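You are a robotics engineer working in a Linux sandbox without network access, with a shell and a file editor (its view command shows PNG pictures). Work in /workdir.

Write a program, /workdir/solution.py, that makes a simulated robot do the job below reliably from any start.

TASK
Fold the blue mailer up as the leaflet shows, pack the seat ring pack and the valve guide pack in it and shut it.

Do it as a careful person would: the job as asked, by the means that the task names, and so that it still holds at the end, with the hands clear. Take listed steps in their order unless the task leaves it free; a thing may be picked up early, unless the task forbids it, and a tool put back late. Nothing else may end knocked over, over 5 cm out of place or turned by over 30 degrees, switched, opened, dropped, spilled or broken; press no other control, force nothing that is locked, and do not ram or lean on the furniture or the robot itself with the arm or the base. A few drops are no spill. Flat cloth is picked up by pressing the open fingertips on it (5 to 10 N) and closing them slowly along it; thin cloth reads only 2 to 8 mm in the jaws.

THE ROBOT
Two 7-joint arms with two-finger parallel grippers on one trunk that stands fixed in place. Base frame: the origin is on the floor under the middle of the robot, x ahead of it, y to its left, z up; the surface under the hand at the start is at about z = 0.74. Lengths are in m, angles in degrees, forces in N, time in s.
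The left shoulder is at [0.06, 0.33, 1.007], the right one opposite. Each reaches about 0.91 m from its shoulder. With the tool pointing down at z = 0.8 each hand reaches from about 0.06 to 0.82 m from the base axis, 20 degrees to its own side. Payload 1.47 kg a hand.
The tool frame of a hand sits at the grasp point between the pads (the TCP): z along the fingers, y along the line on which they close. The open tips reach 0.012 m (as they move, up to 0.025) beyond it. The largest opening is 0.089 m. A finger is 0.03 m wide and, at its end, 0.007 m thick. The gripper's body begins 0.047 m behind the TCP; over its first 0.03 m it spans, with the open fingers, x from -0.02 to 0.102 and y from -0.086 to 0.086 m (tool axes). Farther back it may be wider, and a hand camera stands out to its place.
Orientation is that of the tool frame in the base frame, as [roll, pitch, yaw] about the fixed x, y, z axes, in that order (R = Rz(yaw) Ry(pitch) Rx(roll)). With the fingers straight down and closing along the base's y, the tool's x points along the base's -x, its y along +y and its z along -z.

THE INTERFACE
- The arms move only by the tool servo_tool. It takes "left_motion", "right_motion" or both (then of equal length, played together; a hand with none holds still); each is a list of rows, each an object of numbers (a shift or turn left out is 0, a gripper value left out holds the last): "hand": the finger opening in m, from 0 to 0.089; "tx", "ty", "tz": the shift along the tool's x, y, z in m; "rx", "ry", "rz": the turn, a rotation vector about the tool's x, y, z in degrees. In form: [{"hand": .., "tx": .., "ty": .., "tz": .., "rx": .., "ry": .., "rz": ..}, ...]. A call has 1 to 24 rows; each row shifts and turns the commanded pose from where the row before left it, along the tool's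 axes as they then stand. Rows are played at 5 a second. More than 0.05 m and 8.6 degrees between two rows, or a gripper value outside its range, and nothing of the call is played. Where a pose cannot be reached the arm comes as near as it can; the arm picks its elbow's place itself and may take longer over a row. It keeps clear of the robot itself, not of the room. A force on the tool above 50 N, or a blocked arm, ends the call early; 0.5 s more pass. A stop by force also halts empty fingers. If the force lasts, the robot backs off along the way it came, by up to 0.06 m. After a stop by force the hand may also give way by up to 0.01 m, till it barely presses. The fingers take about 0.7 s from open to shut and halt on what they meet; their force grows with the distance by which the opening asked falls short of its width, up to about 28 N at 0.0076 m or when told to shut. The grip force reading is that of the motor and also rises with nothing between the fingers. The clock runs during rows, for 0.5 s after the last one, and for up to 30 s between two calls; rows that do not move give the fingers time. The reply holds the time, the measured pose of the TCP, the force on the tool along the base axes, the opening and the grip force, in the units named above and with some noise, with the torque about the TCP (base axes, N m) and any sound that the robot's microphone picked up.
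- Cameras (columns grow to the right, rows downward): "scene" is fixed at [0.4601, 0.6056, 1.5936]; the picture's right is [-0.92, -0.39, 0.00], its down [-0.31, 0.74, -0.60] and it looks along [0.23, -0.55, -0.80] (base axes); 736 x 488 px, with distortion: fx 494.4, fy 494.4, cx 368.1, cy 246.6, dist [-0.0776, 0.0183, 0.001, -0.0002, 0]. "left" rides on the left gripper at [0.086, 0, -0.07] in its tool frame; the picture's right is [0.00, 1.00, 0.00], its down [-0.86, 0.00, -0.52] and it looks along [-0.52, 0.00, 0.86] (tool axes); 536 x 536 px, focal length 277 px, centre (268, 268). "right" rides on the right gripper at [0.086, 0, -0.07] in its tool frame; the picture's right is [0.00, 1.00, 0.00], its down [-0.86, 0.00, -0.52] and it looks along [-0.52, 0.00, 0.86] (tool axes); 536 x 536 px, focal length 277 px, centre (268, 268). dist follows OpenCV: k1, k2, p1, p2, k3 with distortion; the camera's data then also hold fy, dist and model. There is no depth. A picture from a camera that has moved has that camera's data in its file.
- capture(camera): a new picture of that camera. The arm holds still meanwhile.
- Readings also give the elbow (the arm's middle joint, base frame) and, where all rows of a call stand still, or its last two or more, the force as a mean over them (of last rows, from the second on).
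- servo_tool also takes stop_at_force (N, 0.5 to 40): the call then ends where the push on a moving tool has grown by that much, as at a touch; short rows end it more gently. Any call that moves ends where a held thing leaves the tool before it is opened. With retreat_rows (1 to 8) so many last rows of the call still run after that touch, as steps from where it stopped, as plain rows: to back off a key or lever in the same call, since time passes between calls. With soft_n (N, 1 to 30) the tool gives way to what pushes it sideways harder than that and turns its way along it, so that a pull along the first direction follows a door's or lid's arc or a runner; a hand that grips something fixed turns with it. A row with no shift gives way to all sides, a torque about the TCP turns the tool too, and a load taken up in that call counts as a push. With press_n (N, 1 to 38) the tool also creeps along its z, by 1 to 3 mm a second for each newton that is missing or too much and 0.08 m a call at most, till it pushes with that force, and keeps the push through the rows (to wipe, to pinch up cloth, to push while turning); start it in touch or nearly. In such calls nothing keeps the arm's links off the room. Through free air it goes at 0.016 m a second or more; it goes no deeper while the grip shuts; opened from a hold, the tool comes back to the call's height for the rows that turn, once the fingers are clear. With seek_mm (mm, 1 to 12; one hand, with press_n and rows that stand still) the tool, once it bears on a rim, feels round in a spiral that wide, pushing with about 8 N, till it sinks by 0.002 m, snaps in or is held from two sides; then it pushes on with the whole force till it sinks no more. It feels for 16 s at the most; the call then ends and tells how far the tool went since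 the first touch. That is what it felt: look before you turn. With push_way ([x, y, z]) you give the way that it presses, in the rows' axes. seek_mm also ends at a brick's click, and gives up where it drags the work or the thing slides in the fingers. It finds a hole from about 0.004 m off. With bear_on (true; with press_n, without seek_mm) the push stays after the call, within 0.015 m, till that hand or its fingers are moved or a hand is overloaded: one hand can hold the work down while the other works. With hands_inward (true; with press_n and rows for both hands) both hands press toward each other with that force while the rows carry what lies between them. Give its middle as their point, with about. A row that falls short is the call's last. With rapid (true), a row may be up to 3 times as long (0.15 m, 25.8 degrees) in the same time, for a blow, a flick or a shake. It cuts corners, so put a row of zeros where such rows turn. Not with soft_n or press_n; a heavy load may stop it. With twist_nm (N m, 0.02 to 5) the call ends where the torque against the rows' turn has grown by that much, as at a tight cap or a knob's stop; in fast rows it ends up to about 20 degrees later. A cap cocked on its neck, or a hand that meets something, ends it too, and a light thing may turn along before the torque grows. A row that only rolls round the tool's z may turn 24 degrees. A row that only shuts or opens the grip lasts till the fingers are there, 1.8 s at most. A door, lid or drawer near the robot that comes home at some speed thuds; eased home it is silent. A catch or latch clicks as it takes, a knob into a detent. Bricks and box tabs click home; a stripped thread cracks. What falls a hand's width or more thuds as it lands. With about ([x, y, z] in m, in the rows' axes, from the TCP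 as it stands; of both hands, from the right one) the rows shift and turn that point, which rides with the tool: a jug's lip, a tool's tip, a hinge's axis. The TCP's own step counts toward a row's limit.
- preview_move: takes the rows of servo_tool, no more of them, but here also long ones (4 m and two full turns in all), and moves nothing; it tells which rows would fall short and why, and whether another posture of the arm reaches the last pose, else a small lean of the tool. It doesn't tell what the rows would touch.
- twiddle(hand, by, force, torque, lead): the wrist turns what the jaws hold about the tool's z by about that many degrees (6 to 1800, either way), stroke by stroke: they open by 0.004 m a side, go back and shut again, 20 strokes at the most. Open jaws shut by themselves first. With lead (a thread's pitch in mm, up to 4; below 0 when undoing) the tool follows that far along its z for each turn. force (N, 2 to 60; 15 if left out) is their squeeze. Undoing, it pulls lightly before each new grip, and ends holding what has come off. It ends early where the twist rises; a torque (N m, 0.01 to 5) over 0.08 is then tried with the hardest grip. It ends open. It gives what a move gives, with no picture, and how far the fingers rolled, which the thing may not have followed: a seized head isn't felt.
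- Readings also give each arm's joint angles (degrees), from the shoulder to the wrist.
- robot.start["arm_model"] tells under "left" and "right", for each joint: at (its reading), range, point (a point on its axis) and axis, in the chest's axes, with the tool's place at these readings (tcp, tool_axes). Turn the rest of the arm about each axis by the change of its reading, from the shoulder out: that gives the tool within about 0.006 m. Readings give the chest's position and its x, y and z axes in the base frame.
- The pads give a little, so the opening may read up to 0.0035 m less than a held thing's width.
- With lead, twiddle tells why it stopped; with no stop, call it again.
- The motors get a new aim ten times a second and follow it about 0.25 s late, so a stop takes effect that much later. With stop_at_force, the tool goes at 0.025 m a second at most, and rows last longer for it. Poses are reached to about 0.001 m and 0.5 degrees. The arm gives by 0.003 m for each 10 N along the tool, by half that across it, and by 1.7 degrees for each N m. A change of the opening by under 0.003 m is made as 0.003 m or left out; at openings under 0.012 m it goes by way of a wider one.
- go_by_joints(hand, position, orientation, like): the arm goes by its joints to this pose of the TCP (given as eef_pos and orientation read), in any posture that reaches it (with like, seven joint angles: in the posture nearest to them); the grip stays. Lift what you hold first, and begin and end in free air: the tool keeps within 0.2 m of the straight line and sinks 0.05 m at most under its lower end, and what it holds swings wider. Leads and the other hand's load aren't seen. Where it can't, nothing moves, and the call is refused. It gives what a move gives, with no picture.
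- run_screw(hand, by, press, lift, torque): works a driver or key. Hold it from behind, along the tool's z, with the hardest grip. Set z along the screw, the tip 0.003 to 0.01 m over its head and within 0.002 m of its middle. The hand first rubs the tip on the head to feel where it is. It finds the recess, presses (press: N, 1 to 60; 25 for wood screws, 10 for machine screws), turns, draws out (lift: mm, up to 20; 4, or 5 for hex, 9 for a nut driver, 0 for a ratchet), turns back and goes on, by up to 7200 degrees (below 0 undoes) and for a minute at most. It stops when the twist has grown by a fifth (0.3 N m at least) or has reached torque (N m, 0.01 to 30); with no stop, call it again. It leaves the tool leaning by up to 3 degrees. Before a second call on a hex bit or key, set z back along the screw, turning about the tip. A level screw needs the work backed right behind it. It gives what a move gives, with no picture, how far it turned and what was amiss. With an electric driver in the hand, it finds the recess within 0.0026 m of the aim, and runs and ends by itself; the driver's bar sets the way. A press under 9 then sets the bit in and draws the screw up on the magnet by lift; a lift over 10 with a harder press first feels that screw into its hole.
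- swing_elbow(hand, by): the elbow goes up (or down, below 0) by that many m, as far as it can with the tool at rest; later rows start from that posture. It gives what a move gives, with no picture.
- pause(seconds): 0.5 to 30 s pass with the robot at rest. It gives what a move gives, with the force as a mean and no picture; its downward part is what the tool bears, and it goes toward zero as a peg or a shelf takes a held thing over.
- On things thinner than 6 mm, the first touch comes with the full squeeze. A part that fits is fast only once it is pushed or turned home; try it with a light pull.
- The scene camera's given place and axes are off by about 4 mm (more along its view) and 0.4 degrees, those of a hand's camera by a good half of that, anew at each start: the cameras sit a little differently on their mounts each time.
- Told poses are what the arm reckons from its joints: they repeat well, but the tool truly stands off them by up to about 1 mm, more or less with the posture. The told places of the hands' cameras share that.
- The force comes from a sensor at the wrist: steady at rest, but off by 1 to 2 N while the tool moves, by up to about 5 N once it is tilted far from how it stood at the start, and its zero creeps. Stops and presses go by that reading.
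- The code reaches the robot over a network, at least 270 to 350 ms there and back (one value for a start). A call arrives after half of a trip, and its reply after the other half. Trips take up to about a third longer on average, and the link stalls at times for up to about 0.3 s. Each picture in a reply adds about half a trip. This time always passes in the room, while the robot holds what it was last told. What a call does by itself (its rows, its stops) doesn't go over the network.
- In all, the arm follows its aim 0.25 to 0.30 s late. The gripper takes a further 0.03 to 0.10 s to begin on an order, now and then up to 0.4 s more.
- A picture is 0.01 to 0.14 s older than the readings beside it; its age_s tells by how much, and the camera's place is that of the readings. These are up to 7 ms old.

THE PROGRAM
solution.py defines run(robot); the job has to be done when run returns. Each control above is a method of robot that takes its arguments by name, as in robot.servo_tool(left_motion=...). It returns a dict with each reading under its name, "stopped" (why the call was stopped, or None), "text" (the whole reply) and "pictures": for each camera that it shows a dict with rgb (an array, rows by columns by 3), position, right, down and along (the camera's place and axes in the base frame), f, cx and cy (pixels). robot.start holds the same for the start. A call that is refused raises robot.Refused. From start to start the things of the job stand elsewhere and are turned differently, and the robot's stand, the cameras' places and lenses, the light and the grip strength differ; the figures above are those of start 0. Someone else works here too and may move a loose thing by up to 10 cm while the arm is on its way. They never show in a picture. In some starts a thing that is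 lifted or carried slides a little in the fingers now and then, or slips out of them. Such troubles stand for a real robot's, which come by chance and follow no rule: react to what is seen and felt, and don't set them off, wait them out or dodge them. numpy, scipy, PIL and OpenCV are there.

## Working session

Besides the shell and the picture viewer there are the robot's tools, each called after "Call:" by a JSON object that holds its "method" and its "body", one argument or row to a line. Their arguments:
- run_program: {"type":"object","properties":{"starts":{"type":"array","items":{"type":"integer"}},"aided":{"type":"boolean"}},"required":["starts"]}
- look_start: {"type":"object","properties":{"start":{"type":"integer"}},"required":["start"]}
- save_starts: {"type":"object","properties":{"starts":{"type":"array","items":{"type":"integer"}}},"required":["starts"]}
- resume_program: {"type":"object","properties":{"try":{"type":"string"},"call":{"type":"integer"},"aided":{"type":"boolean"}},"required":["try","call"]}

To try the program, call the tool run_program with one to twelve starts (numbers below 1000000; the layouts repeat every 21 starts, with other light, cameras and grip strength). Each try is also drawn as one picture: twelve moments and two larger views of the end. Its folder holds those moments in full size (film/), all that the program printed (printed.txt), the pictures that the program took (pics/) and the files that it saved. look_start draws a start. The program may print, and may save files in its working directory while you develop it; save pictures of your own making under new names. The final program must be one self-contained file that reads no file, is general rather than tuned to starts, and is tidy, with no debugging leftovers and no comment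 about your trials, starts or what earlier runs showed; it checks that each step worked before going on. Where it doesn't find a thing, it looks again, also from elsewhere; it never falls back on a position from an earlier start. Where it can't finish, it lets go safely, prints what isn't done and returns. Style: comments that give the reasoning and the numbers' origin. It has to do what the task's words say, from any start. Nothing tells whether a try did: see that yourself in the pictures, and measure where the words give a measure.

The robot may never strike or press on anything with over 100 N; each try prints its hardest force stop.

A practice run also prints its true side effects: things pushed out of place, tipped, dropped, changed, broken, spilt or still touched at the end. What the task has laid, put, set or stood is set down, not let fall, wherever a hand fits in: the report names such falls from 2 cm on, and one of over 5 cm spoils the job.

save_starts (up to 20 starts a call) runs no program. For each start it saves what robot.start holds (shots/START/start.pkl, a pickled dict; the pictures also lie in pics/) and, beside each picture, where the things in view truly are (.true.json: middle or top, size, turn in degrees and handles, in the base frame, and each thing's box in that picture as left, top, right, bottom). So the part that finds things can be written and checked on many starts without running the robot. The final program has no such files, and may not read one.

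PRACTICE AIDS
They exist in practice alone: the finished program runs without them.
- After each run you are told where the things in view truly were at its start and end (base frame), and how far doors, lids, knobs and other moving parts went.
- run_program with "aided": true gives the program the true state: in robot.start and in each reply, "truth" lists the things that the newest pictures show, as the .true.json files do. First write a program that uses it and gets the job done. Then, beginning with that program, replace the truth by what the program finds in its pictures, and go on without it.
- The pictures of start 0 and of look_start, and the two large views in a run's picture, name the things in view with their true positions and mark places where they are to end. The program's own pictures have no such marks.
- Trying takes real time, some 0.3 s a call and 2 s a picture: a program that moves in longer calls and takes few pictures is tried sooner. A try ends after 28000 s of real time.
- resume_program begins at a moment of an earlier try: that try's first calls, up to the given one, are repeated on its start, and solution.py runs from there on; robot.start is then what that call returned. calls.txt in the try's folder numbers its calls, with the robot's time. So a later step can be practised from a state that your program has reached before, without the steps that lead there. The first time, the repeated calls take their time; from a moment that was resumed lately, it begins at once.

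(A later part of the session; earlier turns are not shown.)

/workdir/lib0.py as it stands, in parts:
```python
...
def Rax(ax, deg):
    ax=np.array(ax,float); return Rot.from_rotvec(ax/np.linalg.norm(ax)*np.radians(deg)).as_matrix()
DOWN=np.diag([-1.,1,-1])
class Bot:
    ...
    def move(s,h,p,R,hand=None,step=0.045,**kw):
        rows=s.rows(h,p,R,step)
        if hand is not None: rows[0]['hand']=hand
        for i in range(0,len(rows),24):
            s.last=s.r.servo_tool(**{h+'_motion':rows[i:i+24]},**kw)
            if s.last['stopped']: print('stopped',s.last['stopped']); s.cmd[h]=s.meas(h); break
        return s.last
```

```bash
cd /workdir; ls runs/003_start0/ runs/003_start0/*/; cat runs/003_start0/calls.txt | cut -c1-200; grep -v "^{'name" runs/003_start0/printed.txt | cut -c1-250 | head -80
```

```text
runs/003_start0/:
calls.txt
film
film.png
pics
printed.txt
solution.py

runs/003_start0/film/:
00_0s.png
01_0s.png
02_7s.png
03_7s.png
04_7s.png
05_13s.png
06_13s.png
07_19s.png
08_19s.png
09_19s.png
10_19s.png
11_19s.png

runs/003_start0/pics/:
000_left.json
000_left.png
000_right.json
000_right.png
000_scene.json
000_scene.png
003_right.json
003_right.png
006_right.json
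006_right.png
008_right.json
008_right.png
010_right.json
010_right.png
013_right.json
013_right.png
015_right.json
015_right.png
017_right.json
017_right.png
1 2.4 s servo_tool
2 4.5 s servo_tool
3 4.8 s capture
4 7.2 s servo_tool
5 7.5 s capture
6 9.1 s servo_tool
7 9.4 s capture
8 11.5 s servo_tool
9 11.9 s capture
10 13.4 s servo_tool
11 13.8 s capture
12 15.1 s servo_tool
13 15.5 s capture
14 18.1 s servo_tool
15 18.5 s capture
dict_keys(['stopped', 'text', 't', 'left_eef_pos', 'left_orientation', 'left_ft_force', 'left_ft_torque', 'left_width', 'left_gripper_force', 'left_joint angles', 'left_elbow', 'right_eef_pos', 'right_orientation', 'right_ft_force', 'right_ft_torque'
[{"name": "blue mailer", "centre": [0.588, 0.089, 0.741], "size": [0.166, 0.105, 0.003], "yaw": -86.0, "tilt": 0, "foot_top_z": [0.74, 0.743]}, {"name": "seat ring pack", "centre": [0.588, 0.367, 0.748], "size": [0.08, 0.042, 0.016], "yaw": -5.0, "ti
t: 2.4
left_eef_pos: [0.3506, 0.3993, 1.0496]
left_orientation: [180.0, 0.1, -179.9]
left_ft_force: [0.0, 0.0, 0.3]
left_ft_torque: [-0.01, 0.0, -0.01]
left_width: 0.0887
left_gripper_force: 0.0
left_joint angles: [64.1, -64.1, -43.9, 131.1, -39.7, 101.5, -148.1]
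left_elbow: [-0.0149, 0.568, 1.1689]
right_eef_pos: [0.4904, -0.1045, 1.0398]
right_orientation: [-180.0, 0.0, 179.9]
right_ft_force: [0.4, -0.1, -0.1]
right_ft_torque: [0.02, 0.06, 0.0]
right_width: 0.0887
right_gripper_force: 0.0
right_joint angles: [23.2, 1.3, 4.5, 103.4, -0.1, 75.3, -152.2]
right_elbow: [0.113, -0.303, 1.299]
left joints allow a turn about the tool's z of: [70.0, -360.0]
chest position: [-0.0001, 0.0001, 1.0072]
chest axes: [[1.0, 0.0, 0.0], [0.0, 1.0, 0.0], [0.0, 0.0, 1.0]]
dict_keys(['stopped', 'text', 't', 'left_eef_pos', 'left_orientation', 'left_ft_force', 'left_ft_torque', 'left_width', 'left_gripper_force', 'left_joint angles', 'left_elbow', 'right_eef_pos', 'right_orientation', 'right_ft_force', 'right_ft_torque'
t: 4.5
left_eef_pos: [0.3506, 0.3992, 1.0497]
left_orientation: [179.9, 0.1, -179.9]
left_ft_force: [-0.1, -0.6, -0.3]
left_ft_torque: [0.08, -0.03, -0.01]
left_width: 0.0887
left_gripper_force: 0.1
left_joint angles: [64.1, -64.1, -43.9, 131.1, -39.7, 101.5, -148.1]
left_elbow: [-0.0149, 0.568, 1.1689]
right_eef_pos: [0.6004, 0.0898, 1.0004]
right_orientation: [-179.9, 19.9, 179.8]
right_ft_force: [0.6, 0.5, -0.3]
right_ft_torque: [-0.08, 0.04, -0.03]
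right_width: 0.0887
right_gripper_force: 0.1
right_joint angles: [36.5, 31.3, 7.6, 74.0, -19.8, 61.4, -129.8]
right_elbow: [0.2141, -0.2071, 1.2299]
right joints allow a turn about the tool's z of: [330.0, -50.0]
chest position: [-0.0001, -0.0, 1.0072]
chest axes: [[1.0, 0.0, 0.0], [0.0, 1.0, 0.0001], [0.0, -0.0001, 1.0]]
dict_keys(['stopped', 'text', 'taken', 'truth', 'pictures'])
t: 7.2
left_eef_pos: [0.3506, 0.3993, 1.0497]
left_orientation: [180.0, 0.1, -179.9]
left_ft_force: [0.1, -0.4, 0.3]
left_ft_torque: [0.05, 0.01, -0.01]
left_width: 0.0887
left_gripper_force: 0.0
left_joint angles: [64.1, -64.1, -43.9, 131.1, -39.7, 101.5, -148.1]
left_elbow: [-0.0149, 0.568, 1.1689]
right_eef_pos: [0.6994, 0.0509, 0.9513]
right_orientation: [179.9, 15.0, 179.9]
right_ft_force: [0.3, 0.3, -0.4]
right_ft_torque: [-0.04, 0.03, -0.01]
right_width: 0.0887
right_gripper_force: 0.0
right_joint angles: [29.8, 53.6, 8.1, 43.8, -15.6, 70.9, -142.4]
right_elbow: [0.2879, -0.1909, 1.139]
right joints allow a turn about the tool's z of: [330.0, -30.0]
chest position: [-0.0001, 0.0001, 1.0072]
chest axes: [[1.0, 0.0, 0.0], [0.0, 1.0, 0.0], [0.0, 0.0, 1.0]]
dict_keys(['stopped', 'text', 'taken', 'truth', 'pictures'])
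t: 9.1
left_eef_pos: [0.3506, 0.3994, 1.0496]
left_orientation: [180.0, 0.1, -179.9]
left_ft_force: [0.2, -0.4, 0.3]
left_ft_torque: [0.06, 0.03, 0.0]
left_width: 0.0887
left_gripper_force: 0.0
left_joint angles: [64.1, -64.1, -43.9, 131.1, -39.7, 101.5, -148.1]
left_elbow: [-0.0149, 0.568, 1.1689]
right_eef_pos: [0.7144, 0.0513, 0.9452]
right_orientation: [179.9, 15.0, -180.0]
right_ft_force: [0.7, 0.5, -0.6]
right_ft_torque: [-0.05, 0.09, -0.01]
right_width: 0.0887
right_gripper_force: 0.0
```

View /workdir/runs/003_start0/film.png

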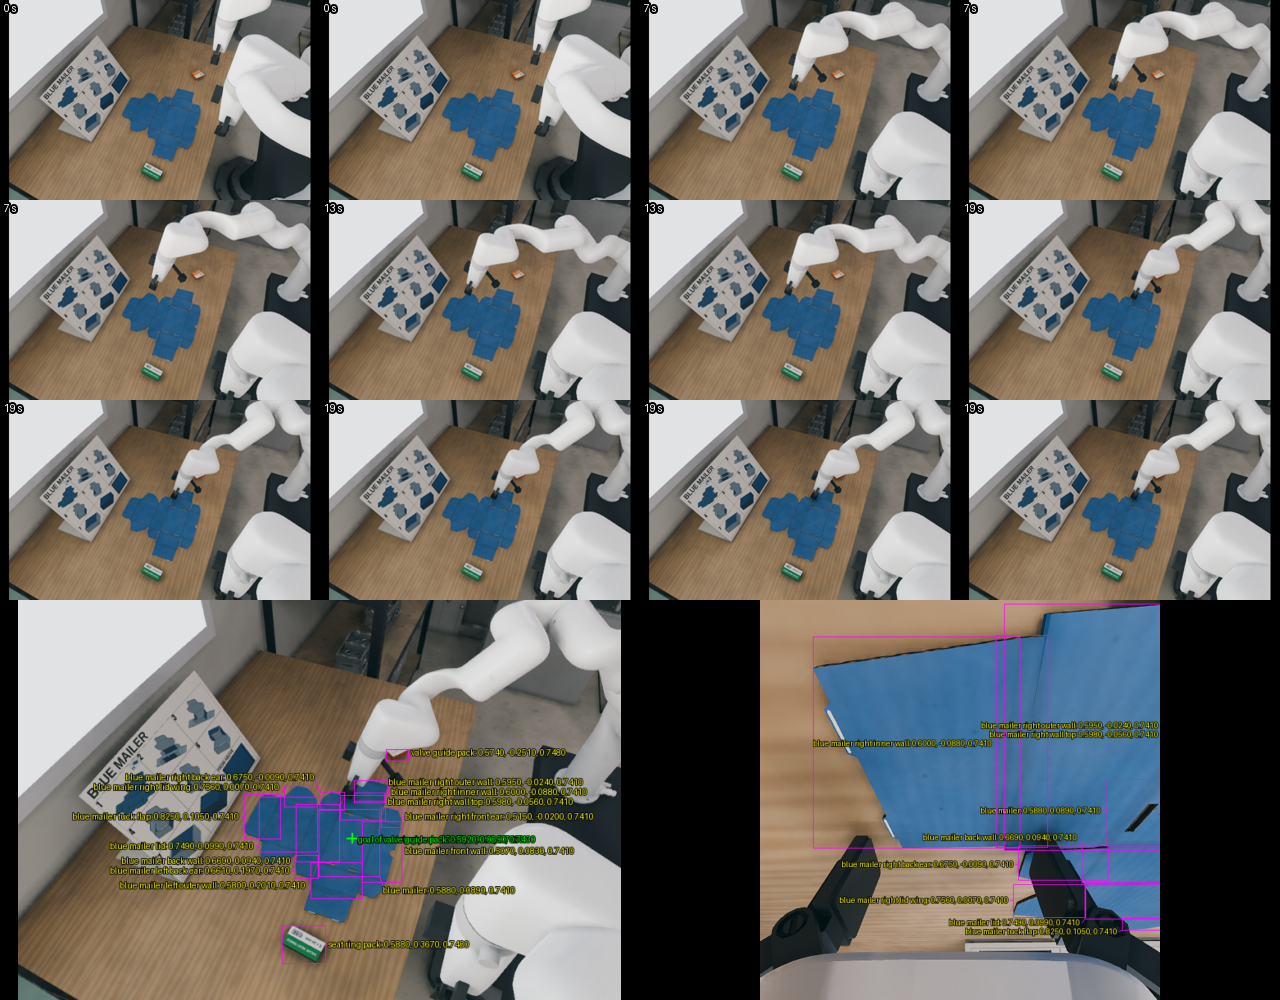

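```bash
cd /workdir; grep -v "^{'name" runs/003_start0/printed.txt | cut -c1-400 | grep -v "^left_\|^chest\|ft_\|width\|gripper_f\|dict_keys" | tail -42; python3 -c "
import cv2,numpy as np
p='runs/003_start0/pics/%03d_right.png'
ims=[cv2.imread(p%i) for i in (3,6,8,10,13,15)]
cv2.imwrite('pics/a.png',np.vstack([np.hstack(ims[:3]),np.hstack(ims[3:])]))
"
```

```text
right_elbow: [0.2141, -0.2071, 1.2299]
right joints allow a turn about the tool's z of: [330.0, -50.0]
t: 7.2
right_eef_pos: [0.6994, 0.0509, 0.9513]
right_orientation: [179.9, 15.0, 179.9]
right_joint angles: [29.8, 53.6, 8.1, 43.8, -15.6, 70.9, -142.4]
right_elbow: [0.2879, -0.1909, 1.139]
right joints allow a turn about the tool's z of: [330.0, -30.0]
t: 9.1
right_eef_pos: [0.7144, 0.0513, 0.9452]
right_orientation: [179.9, 15.0, -180.0]
right_joint angles: [31.4, 66.2, 6.6, 21.8, -14.4, 79.7, -145.5]
right_elbow: [0.304, -0.174, 1.0779]
right hand out of reach, approached as far as the arm can: row 1 (row 1: the arm is stretched; short by 0.027 m and 0.0 degrees)
right joints allow a turn about the tool's z of: [330.0, -30.0]
t: 11.5
right_eef_pos: [0.7124, 0.0505, 0.9446]
right_orientation: [-179.9, 14.6, -180.0]
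right_joint angles: [31.7, 67.8, 6.0, 18.8, -13.7, 81.4, -146.0]
right_elbow: [0.3051, -0.172, 1.0689]
right hand out of reach, approached as far as the arm can: row 1 (row 1: the arm is stretched; short by 0.021 m and 7.0 degrees)
right joints allow a turn about the tool's z of: [330.0, -30.0]
t: 13.4
right_eef_pos: [0.7256, 0.0486, 0.9022]
right_orientation: [180.0, 14.8, 180.0]
right_joint angles: [33.0, 66.1, -4.2, 29.1, -4.0, 72.2, -147.5]
right_elbow: [0.3042, -0.1761, 1.0779]
right hand out of reach, approached as far as the arm can: row 2 (row 2: the arm is stretched; short by 0.045 m and 0.0 degrees)
right joints allow a turn about the tool's z of: [330.0, -30.0]
t: 15.1
right_eef_pos: [0.7261, 0.0483, 0.9035]
right_orientation: [179.9, 14.8, 180.0]
right_joint angles: [32.6, 70.9, -4.0, 19.9, -4.0, 76.5, -147.8]
right_elbow: [0.3101, -0.1751, 1.0529]
right hand out of reach, approached as far as the arm can: row 1 (row 1: the arm is stretched; short by 0.038 m and 0.0 degrees)
right joints allow a turn about the tool's z of: [330.0, -30.0]
t: 18.1
right_eef_pos: [0.6425, -0.0814, 0.7602]
right_orientation: [180.0, 14.7, 180.0]
right_joint angles: [30.1, 39.7, -6.5, 101.5, -4.8, 25.7, -150.3]
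right_elbow: [0.26, -0.2211, 1.199]
right joints allow a turn about the tool's z of: [360.0, -50.0]
```

View /workdir/pics/a.png

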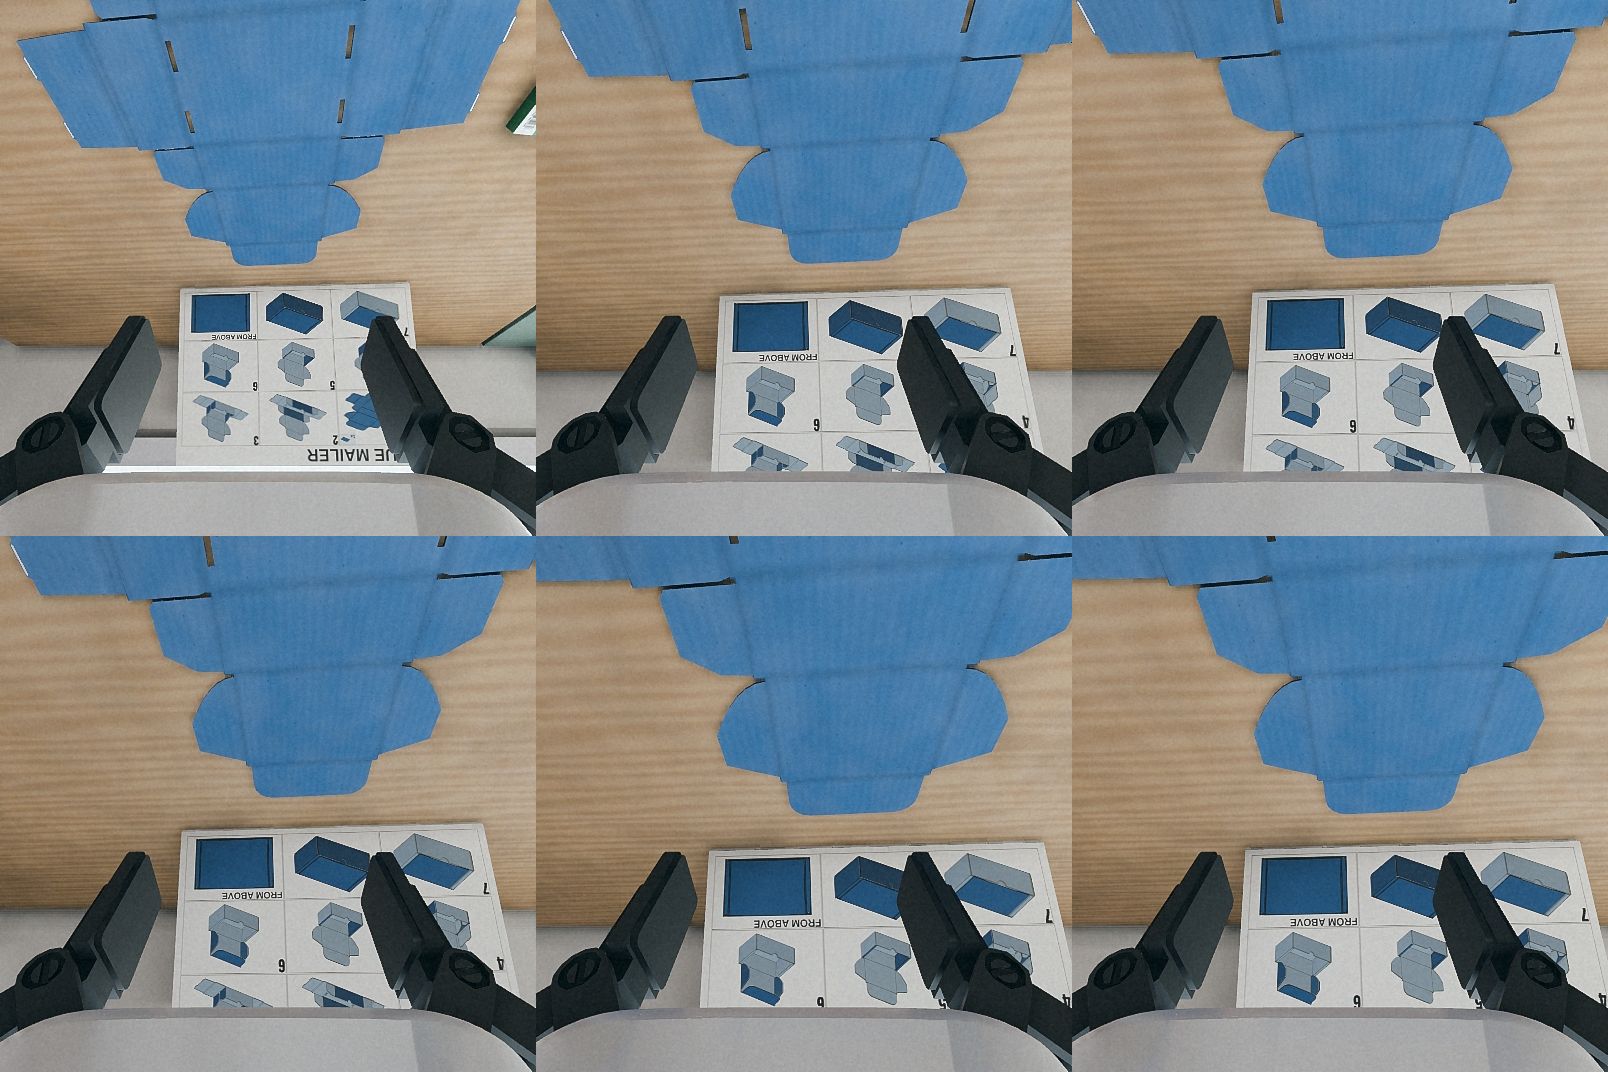

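```bash
cd /workdir; sed -i "s/if s.last\['stopped'\]: print/if s.last['stopped'] or 'out of reach' in s.last['text']: print/" lib0.py; cat lib0.py > solution.py; cat >> solution.py <<'E'
def run(robot):
    b=Bot(robot)
    r=b.move('right',[0.40,-0.30,1.05],DOWN)
    for p,R in [([0.55,0.09,0.98],Rax([0,1,0],15)@DOWN),([0.56,0.09,0.86],Rax([0,1,0],28)@DOWN),([0.56,0.22,0.82],Rax([0,1,0],28)@DOWN),([0.70,0.12,0.98],Rax([0,1,0],-30)@DOWN),([0.86,0.12,0.98],Rax([0,1,0],-35)@DOWN),([0.90,0.17,1.0],Rax([0,1,0],-45)@DOWN),([0.90,0.05,1.0],Rax([0,1,0],-45)@DOWN),([0.88,0.17,0.92],Rax([0,1,0],-45)@DOWN),([0.88,0.05,0.92],Rax([0,1,0],-45)@DOWN)]:
        r=b.move('left',p,R)
        print(r['left_eef_pos'],r['left_orientation'],r['left_joint angles'])
        r=robot.capture(camera='left')
        for t in r.get('truth',[]): print(t)
E
```

```text
(no output)
```

Call:
{"method": "run_program", "body": {
  "starts": [0],
  "aided": true
}}

```text
start 0: the program ran to its end; ended at 26 s after 19 calls; force stops 0; side effects: none; picture: runs/004_start0/film.png
truly, at the start (base frame, m): blue mailer middle [0.588, 0.089, 0.741], turned -86.0 degrees; seat ring pack middle [0.588, 0.367, 0.748], turned -5.0 degrees; blue mailer inside top [0.592, 0.089, 0.743], turned -86.0 degrees; valve guide pack middle [0.574, -0.251, 0.748], turned -126.0 degrees; blue mailer right front ear middle [0.515, -0.02, 0.741], turned to -0.0 degrees (shut 90.0, open 0.0); blue mailer right inner wall middle [0.6, -0.088, 0.741], turned to 0.0 degrees (shut 90.0, open 0.0); blue mailer right wall top middle [0.598, -0.056, 0.741], turned to 0.0 degrees (shut 90.0, open 0.0); blue mailer right outer wall middle [0.595, -0.024, 0.741], turned to -0.0 degrees (shut 90.0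, open 0.0); blue mailer front wall middle [0.507, 0.083, 0.741], turned to 0.0 degrees (shut 90.0, open 0.0); blue mailer left front ear middle [0.501, 0.186, 0.741], turned to -0.0 degrees (shut 90.0, open 0.0); blue mailer right back ear middle [0.675, -0.009, 0.741], turned to 0.0 degrees (shut 90.0, open 0.0); blue mailer left wall top middle [0.578, 0.233, 0.741], turned to 0.0 degrees (shut 90.0, open 0.0); blue mailer left inner wall middle [0.576, 0.265, 0.741], turned to 0.0 degrees (shut 90.0, open 0.0); blue mailer left outer wall middle [0.58, 0.201, 0.741], turned to -0.0 degrees (shut 90.0, open 0.0); blue mailer back wall middle [0.669, 0.094, 0.741], turned to -0.0 degrees (shut 90.0, open 0.0); blue mailer right lid wing middle [0.756, 0.007, 0.741], turned to 0.0 degrees (shut 90.0, open 0.0)
truly, at the end (base frame, m): blue mailer middle [0.588, 0.089, 0.741], turned -86.0 degrees; seat ring pack middle [0.588, 0.367, 0.748], turned -5.0 degrees; blue mailer inside top [0.592, 0.089, 0.743], turned -86.0 degrees; valve guide pack middle [0.574, -0.251, 0.748], turned -126.0 degrees; mailer leaflet middle [1.007, 0.146, 0.873], turned -87.0 degrees; blue mailer tuck flap middle [0.825, 0.105, 0.741], turned to -0.0 degrees (shut 90.0, open 0.0); blue mailer lid middle [0.749, 0.099, 0.741], turned to -0.0 degrees (shut 90.0, open 0.0); blue mailer right lid wing middle [0.756, 0.007, 0.741], turned to 0.0 degrees (shut 90.0, open 0.0); blue mailer left lid wing middle [0.743, 0.192, 0.741], turned to 0.0 degrees (shut 90.0, open 0.0); blue mailer back wall middle [0.669, 0.094, 0.741], turned to -0.0 degrees (shut 90.0, open 0.0); blue mailer right back ear middle [0.675, -0.009, 0.741], turned to 0.0 degrees (shut 90.0, open 0.0); blue mailer left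 back ear middle [0.661, 0.197, 0.741], turned to 0.0 degrees (shut 90.0, open 0.0); blue mailer right outer wall middle [0.595, -0.024, 0.741], turned to -0.0 degrees (shut 90.0, open 0.0); blue mailer right wall top middle [0.598, -0.056, 0.741], turned to 0.0 degrees (shut 90.0, open 0.0); blue mailer left outer wall middle [0.58, 0.201, 0.741], turned to -0.0 degrees (shut 90.0, open 0.0); blue mailer right inner wall middle [0.6, -0.088, 0.741], turned to 0.0 degrees (shut 90.0, open 0.0)
truly, parts that move: blue mailer right front ear turns from 90 (shut) to 0 (open) degrees: -0 at the start, -0 to -0 on the way, -0 at the end; blue mailer right inner wall turns from 90 (shut) to 0 (open) degrees: 0 at the start, 0 to 0 on the way, 0 at the end; blue mailer right wall top turns from 90 (shut) to 0 (open) degrees: 0 at the start, 0 to 0 on the way, 0 at the end; blue mailer right outer wall turns from 90 (shut) to 0 (open) degrees: -0 at the start, -0 to -0 on the way, -0 at the end; blue mailer front wall turns from 90 (shut) to 0 (open) degrees: 0 at the start, 0 to 0 on the way, 0 at the end; blue mailer left front ear turns from 90 (shut) to 0 (open) degrees: -0 at the start, -0 to -0 on the way, -0 at the end; blue mailer right back ear turns from 90 (shut) to 0 (open) degrees: 0 at the start, 0 to 0 on the way, 0 at the end; blue mailer left wall top turns from 90 (shut) to 0 (open) degrees: 0 at the start, 0 to 0 on the way, 0 at the end
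8], 'size': [0.056, 0.05, 0.017], 'yaw': -126.0, 'tilt': 0, 'foot_top_z': [0.74, 0.757]}
{'name': 'mailer leaflet', 'centre': [1.007, 0.146, 0.873], 'size': [0.42, 0.193, 0.265], 'yaw': -87.0, 'tilt': 0, 'foot_top_z': [0.74, 1.005]}
{'name': 'blue mailer tuck flap', 'centre': [0.825, 0.105, 0.741], 'handles': [[0.843, 0.106, 0.741]], 'moves': 'turns', 'axis': [0.07, -1.0, 0.0], 'pivot': [0.799, 0.103, 0.741], 'now': -0.0, 'shut_open': [90.0, 0.0]}
{'name': 'blue mailer lid', 'centre': [0.749, 0.099, 0.741], 'moves': 'turns', 'axis': [0.07, -1.0, 0.0], 'pivot': [0.698, 0.096, 0.741], 'now': -0.0, 'shut_open': [90.0, 0.0]}
{'name': 'blue mailer right lid wing', 'centre': [0.756, 0.007, 0.741], 'handles': [[0.768, -0.013, 0.741]], 'moves': 'turns', 'axis': [-1.0, -0.07, 0.0], 'pivot': [0.752, 0.027, 0.741], 'now': 0.0, 'shut_open': [90.0, 0.0]}
{'name': 'blue mailer left lid wing', 'centre': [0.743, 0.192, 0.741], 'handles': [[0.752, 0.213, 0.741]], 'moves': 'turns', 'axis': [1.0, 0.07, 0.0], 'pivot': [0.742, 0.171, 0.741], 'now': 0.0, 'shut_open': [90.0, 0.0]}
{'name': 'blue mailer back wall', 'centre': [0.669, 0.094, 0.741], 'moves': 'turns', 'axis': [0.07, -1.0, 0.0], 'pivot': [0.64, 0.092, 0.741], 'now': -0.0, 'shut_open': [90.0, 0.0]}
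{'name': 'blue mailer right back ear', 'centre': [0.675, -0.009, 0.741], 'handles': [[0.672, -0.026, 0.741]], 'moves': 'turns', 'axis': [-1.0, -0.07, 0.0], 'pivot': [0.675, 0.014, 0.741], 'now': 0.0, 'shut_open': [90.0, 0.0]}
{'name': 'blue mailer left back ear', 'centre': [0.661, 0.197, 0.741], 'handles': [[0.656, 0.214, 0.741]], 'moves': 'turns', 'axis': [1.0, 0.07, 0.0], 'pivot': [0.665, 0.174, 0.741], 'now': 0.0, 'shut_open': [90.0, 0.0]}
{'name': 'blue mailer right outer wall', 'centre': [0.595, -0.024, 0.741], 'moves': 'turns', 'axis': [-1.0, -0.07, 0.0], 'pivot': [0.593, 0.005, 0.741], 'now': -0.0, 'shut_open': [90.0, 0.0]}
{'name': 'blue mailer right wall top', 'centre': [0.598, -0.056, 0.741], 'moves': 'turns', 'axis': [-1.0, -0.07, 0.0], 'pivot': [0.597, -0.052, 0.741], 'now': 0.0, 'shut_open': [90.0, 0.0]}
{'name': 'blue mailer left outer wall', 'centre': [0.58, 0.201, 0.741], 'moves': 'turns', 'axis': [1.0, 0.07, 0.0], 'pivot': [0.582, 0.172, 0.741], 'now': -0.0, 'shut_open': [90.0, 0.0]}
{'name': 'blue mailer right inner wall', 'centre': [0.6, -0.088, 0.741], 'handles': [[0.601, -0.108, 0.741]], 'moves': 'turns', 'axis': [-1.0, -0.07, 0.0], 'pivot': [0.598, -0.059, 0.741], 'now': 0.0, 'shut_open': [90.0, 0.0]}
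```

```bash
cd /workdir; grep -v "^{'name" runs/004_start0/printed.txt | cut -c1-200; ls runs/004_start0/pics; python3 -c "
import cv2,numpy as np,glob
f=sorted(glob.glob('runs/004_start0/pics/*left.png'))[1:]
ims=[cv2.imread(i)[::-1,::-1] for i in f]
cv2.imwrite('pics/a.png',np.vstack([np.hstack(ims[:3]),np.hstack(ims[3:6]),np.hstack(ims[6:9])]))
"
```

```text
[0.5502, 0.0899, 0.9803] [179.8, -15.0, -179.8] [162.9, -41.8, -116.8, 76.1, -26.6, 94.6, -136.4]
[0.5604, 0.0905, 0.8603] [180.0, -27.9, -179.9] [171.5, -58.6, -125.3, 65.8, -27.5, 97.6, -139.5]
[0.5594, 0.2199, 0.8201] [179.9, -28.0, -179.9] [153.9, -54.6, -125.8, 81.7, -30.4, 90.7, -148.5]
[0.6996, 0.1187, 0.9803] [179.9, 29.7, 180.0] [155.3, -34.0, -122.6, 94.3, -55.6, 48.0, -126.7]
stopped None
[0.8534, 0.1187, 0.9807] [-180.0, 34.8, -179.9] [175.7, -71.9, -102.7, 40.3, -89.5, 67.5, -141.8]
[0.9005, 0.1706, 0.9988] [179.9, 45.0, 179.9] [173.4, -74.3, -103.7, 36.2, -93.8, 56.0, -145.0]
stopped None
[0.8987, 0.1519, 0.9986] [180.0, 45.0, 179.8] [175.7, -79.9, -85.9, 34.2, -111.5, 62.0, -145.8]
[0.88, 0.1696, 0.921] [179.9, 45.1, 179.8] [160.6, -83.9, -91.2, 57.7, -115.3, 58.0, -133.3]
stopped None
[0.8793, 0.0869, 0.9204] [-179.9, 45.0, -179.9] [175.6, -86.6, -86.2, 44.0, -121.3, 61.3, -133.6]
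000_left.json
000_left.png
000_right.json
000_right.png
000_scene.json
000_scene.png
003_left.json
003_left.png
006_left.json
006_left.png
009_left.json
009_left.png
011_left.json
011_left.png
014_left.json
014_left.png
016_left.json
016_left.png
018_left.json
018_left.png
021_left.json
021_left.png
023_left.json
023_left.png
```

View /workdir/pics/a.png

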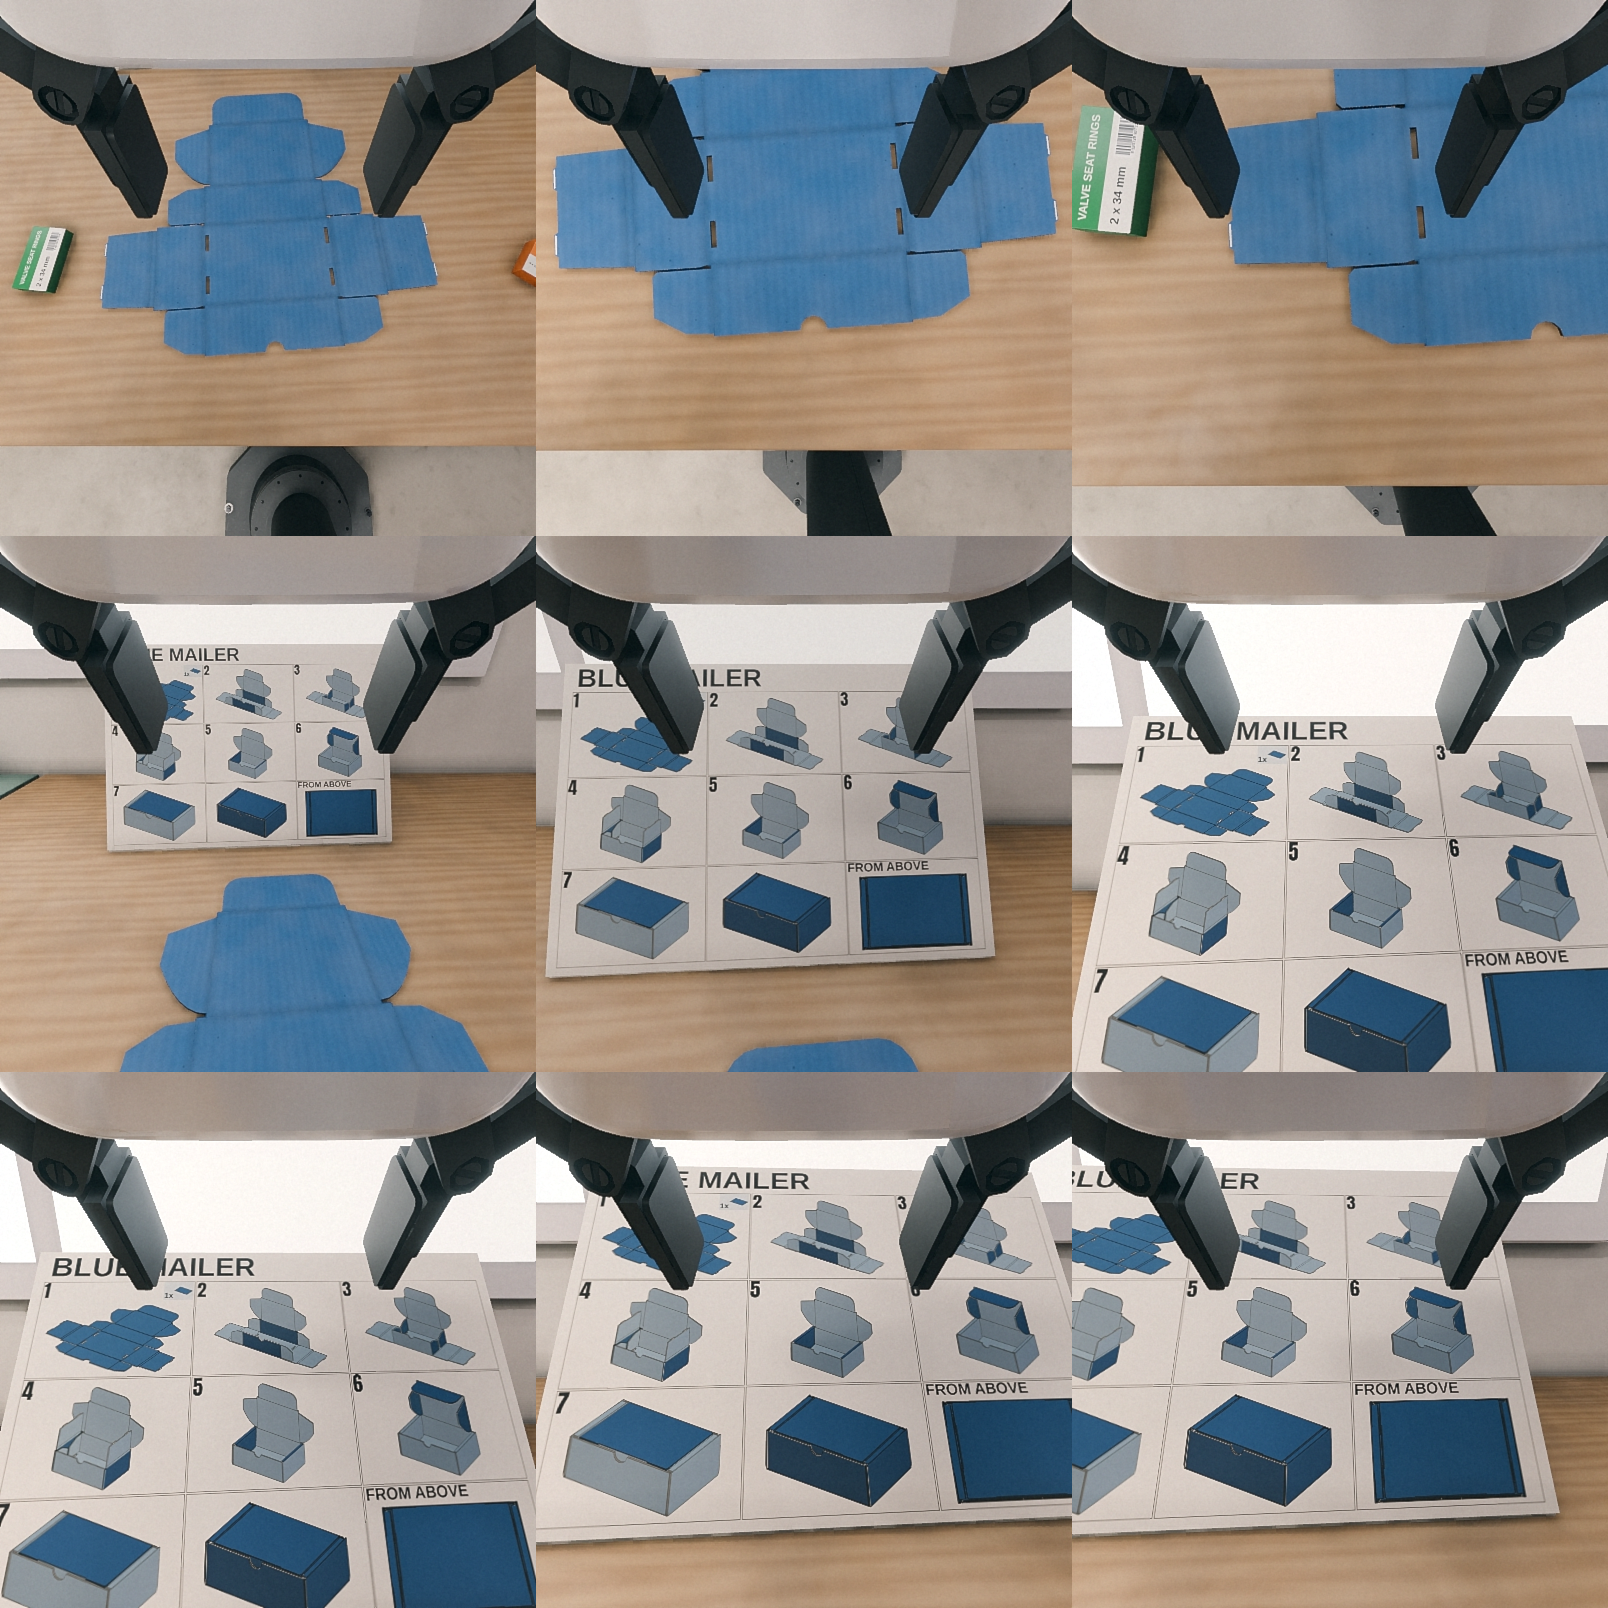

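```bash
cd /workdir; python3 -c "
import cv2,numpy as np,glob
a=cv2.imread('runs/004_start0/pics/018_left.png')[::-1,::-1]
b=cv2.imread('runs/004_start0/pics/021_left.png')[::-1,::-1]
a=cv2.resize(a[200:430,20:520],None,fx=3.4,fy=3.4,interpolation=cv2.INTER_CUBIC)
b=cv2.resize(b[200:450,20:520],None,fx=3.4,fy=3.4,interpolation=cv2.INTER_CUBIC)
cv2.imwrite('pics/a.png',np.vstack([a,b]))
"
```

```text
(no output)
```

View /workdir/pics/a.png

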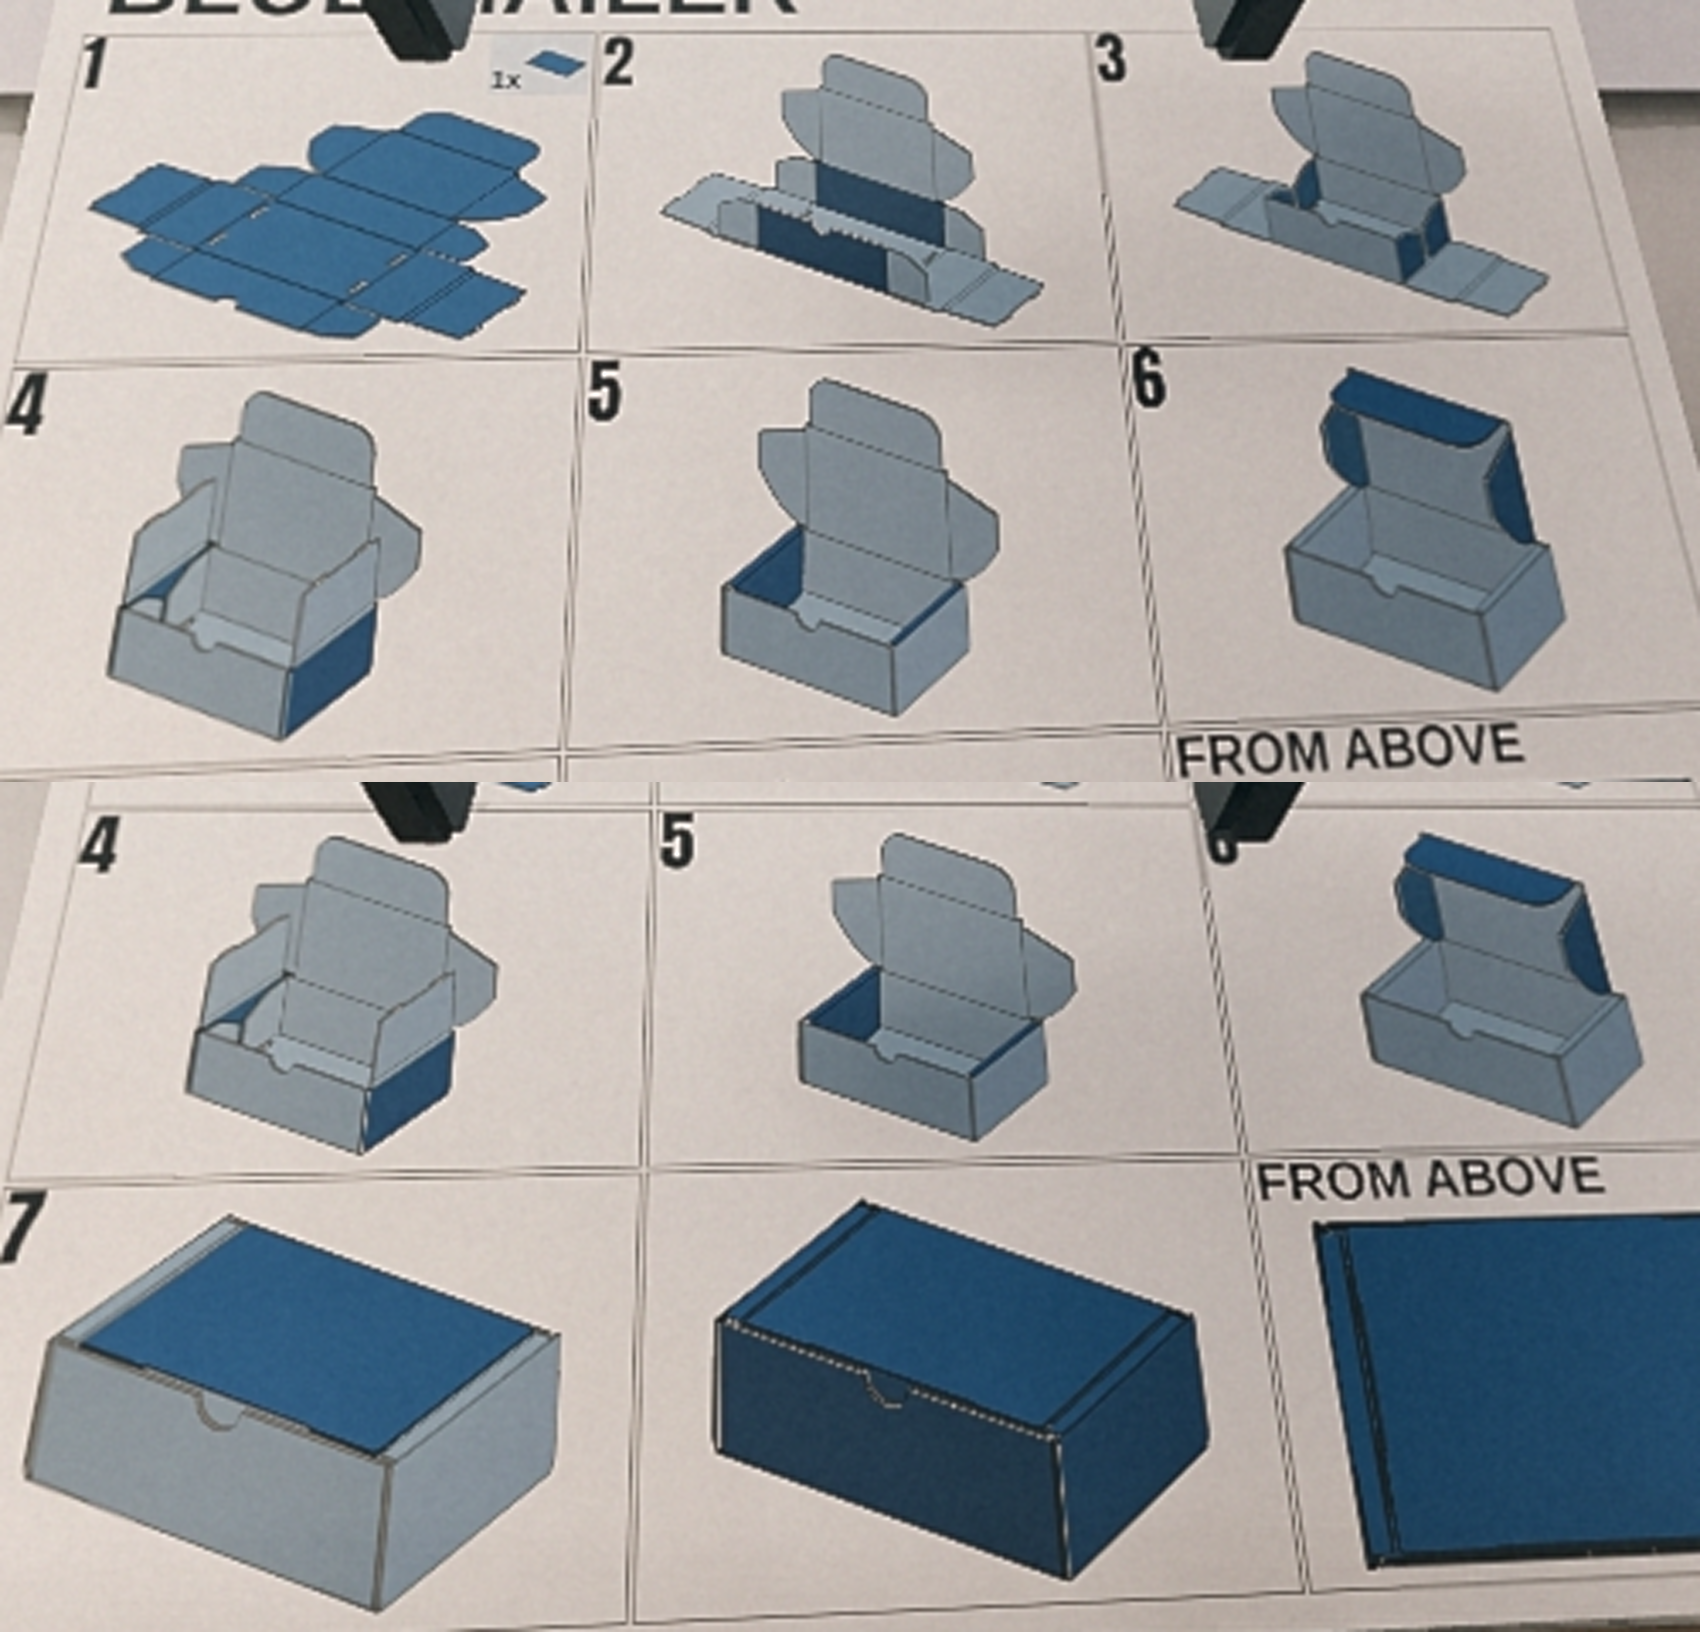

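```bash
cd /workdir; cat > ortho.py <<'E'
import cv2,numpy as np,json
def cam(p):
    c=json.load(open(p+'.json')); c['rgb']=cv2.imread(p+'.png'); return c
def proj(c,P):
    d=P-np.array(c['position']); x=d@np.array(c['right']); y=d@np.array(c['down']); z=d@np.array(c['along'])
    x=x/z;y=y/z
    if 'dist' in c:
        k1,k2,p1,p2,k3=c['dist']; r=x*x+y*y; g=1+k1*r+k2*r*r+k3*r**3
        x,y=x*g+2*p1*x*y+p2*(r+2*x*x), y*g+p1*(r+2*y*y)+2*p2*x*y
    return np.stack([c['f']*x+c['cx'],c.get('fy',c['f'])*y+c['cy']],-1)
def ortho(c,o,th,ur,vr,s=4000,z=0.743):
    u=np.arange(ur[1],ur[0],-1/s); v=np.arange(vr[1],vr[0],-1/s)
    U,V=np.meshgrid(u,v,indexing='ij')
    P=np.stack([o[0]+U*np.cos(th)-V*np.sin(th),o[1]+U*np.sin(th)+V*np.cos(th),U*0+z],-1)
    q=proj(c,P).astype(np.float32)
    im=cv2.remap(c['rgb'],q[...,0]-.5,q[...,1]-.5,cv2.INTER_CUBIC)
    ov=im.copy()
    for k in range(-30,31):
        y=int(round((ur[1]-k*.01)*s)); x=int(round((vr[1]-k*.01)*s))
        cv2.line(ov,(0,y),(im.shape[1],y),(255,255,255),1); cv2.line(ov,(x,0),(x,im.shape[0]),(255,255,255),1)
    im=cv2.addWeighted(im,.8,ov,.2,0)
    for k in range(-30,31,2):
        y=int(round((ur[1]-k*.01)*s)); x=int(round((vr[1]-k*.01)*s))
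        cv2.putText(im,str(k*10),(0,y),0,.45,(0,0,0)); cv2.putText(im,str(k*10),(x,12),0,.45,(0,0,0))
    return im
if __name__=='__main__':
    o=(0.588,0.089);th=np.radians(4.0)
    a=ortho(cam('runs/004_start0/pics/006_left'),o,th,(-.12,.07),(-.22,.22))
    b=ortho(cam('runs/003_start0/pics/013_right'),o,th,(.04,.28),(-.22,.22))
    cv2.imwrite('pics/a.png',np.vstack([b,a]))
E
python3 ortho.py
```

```text
(no output)
```

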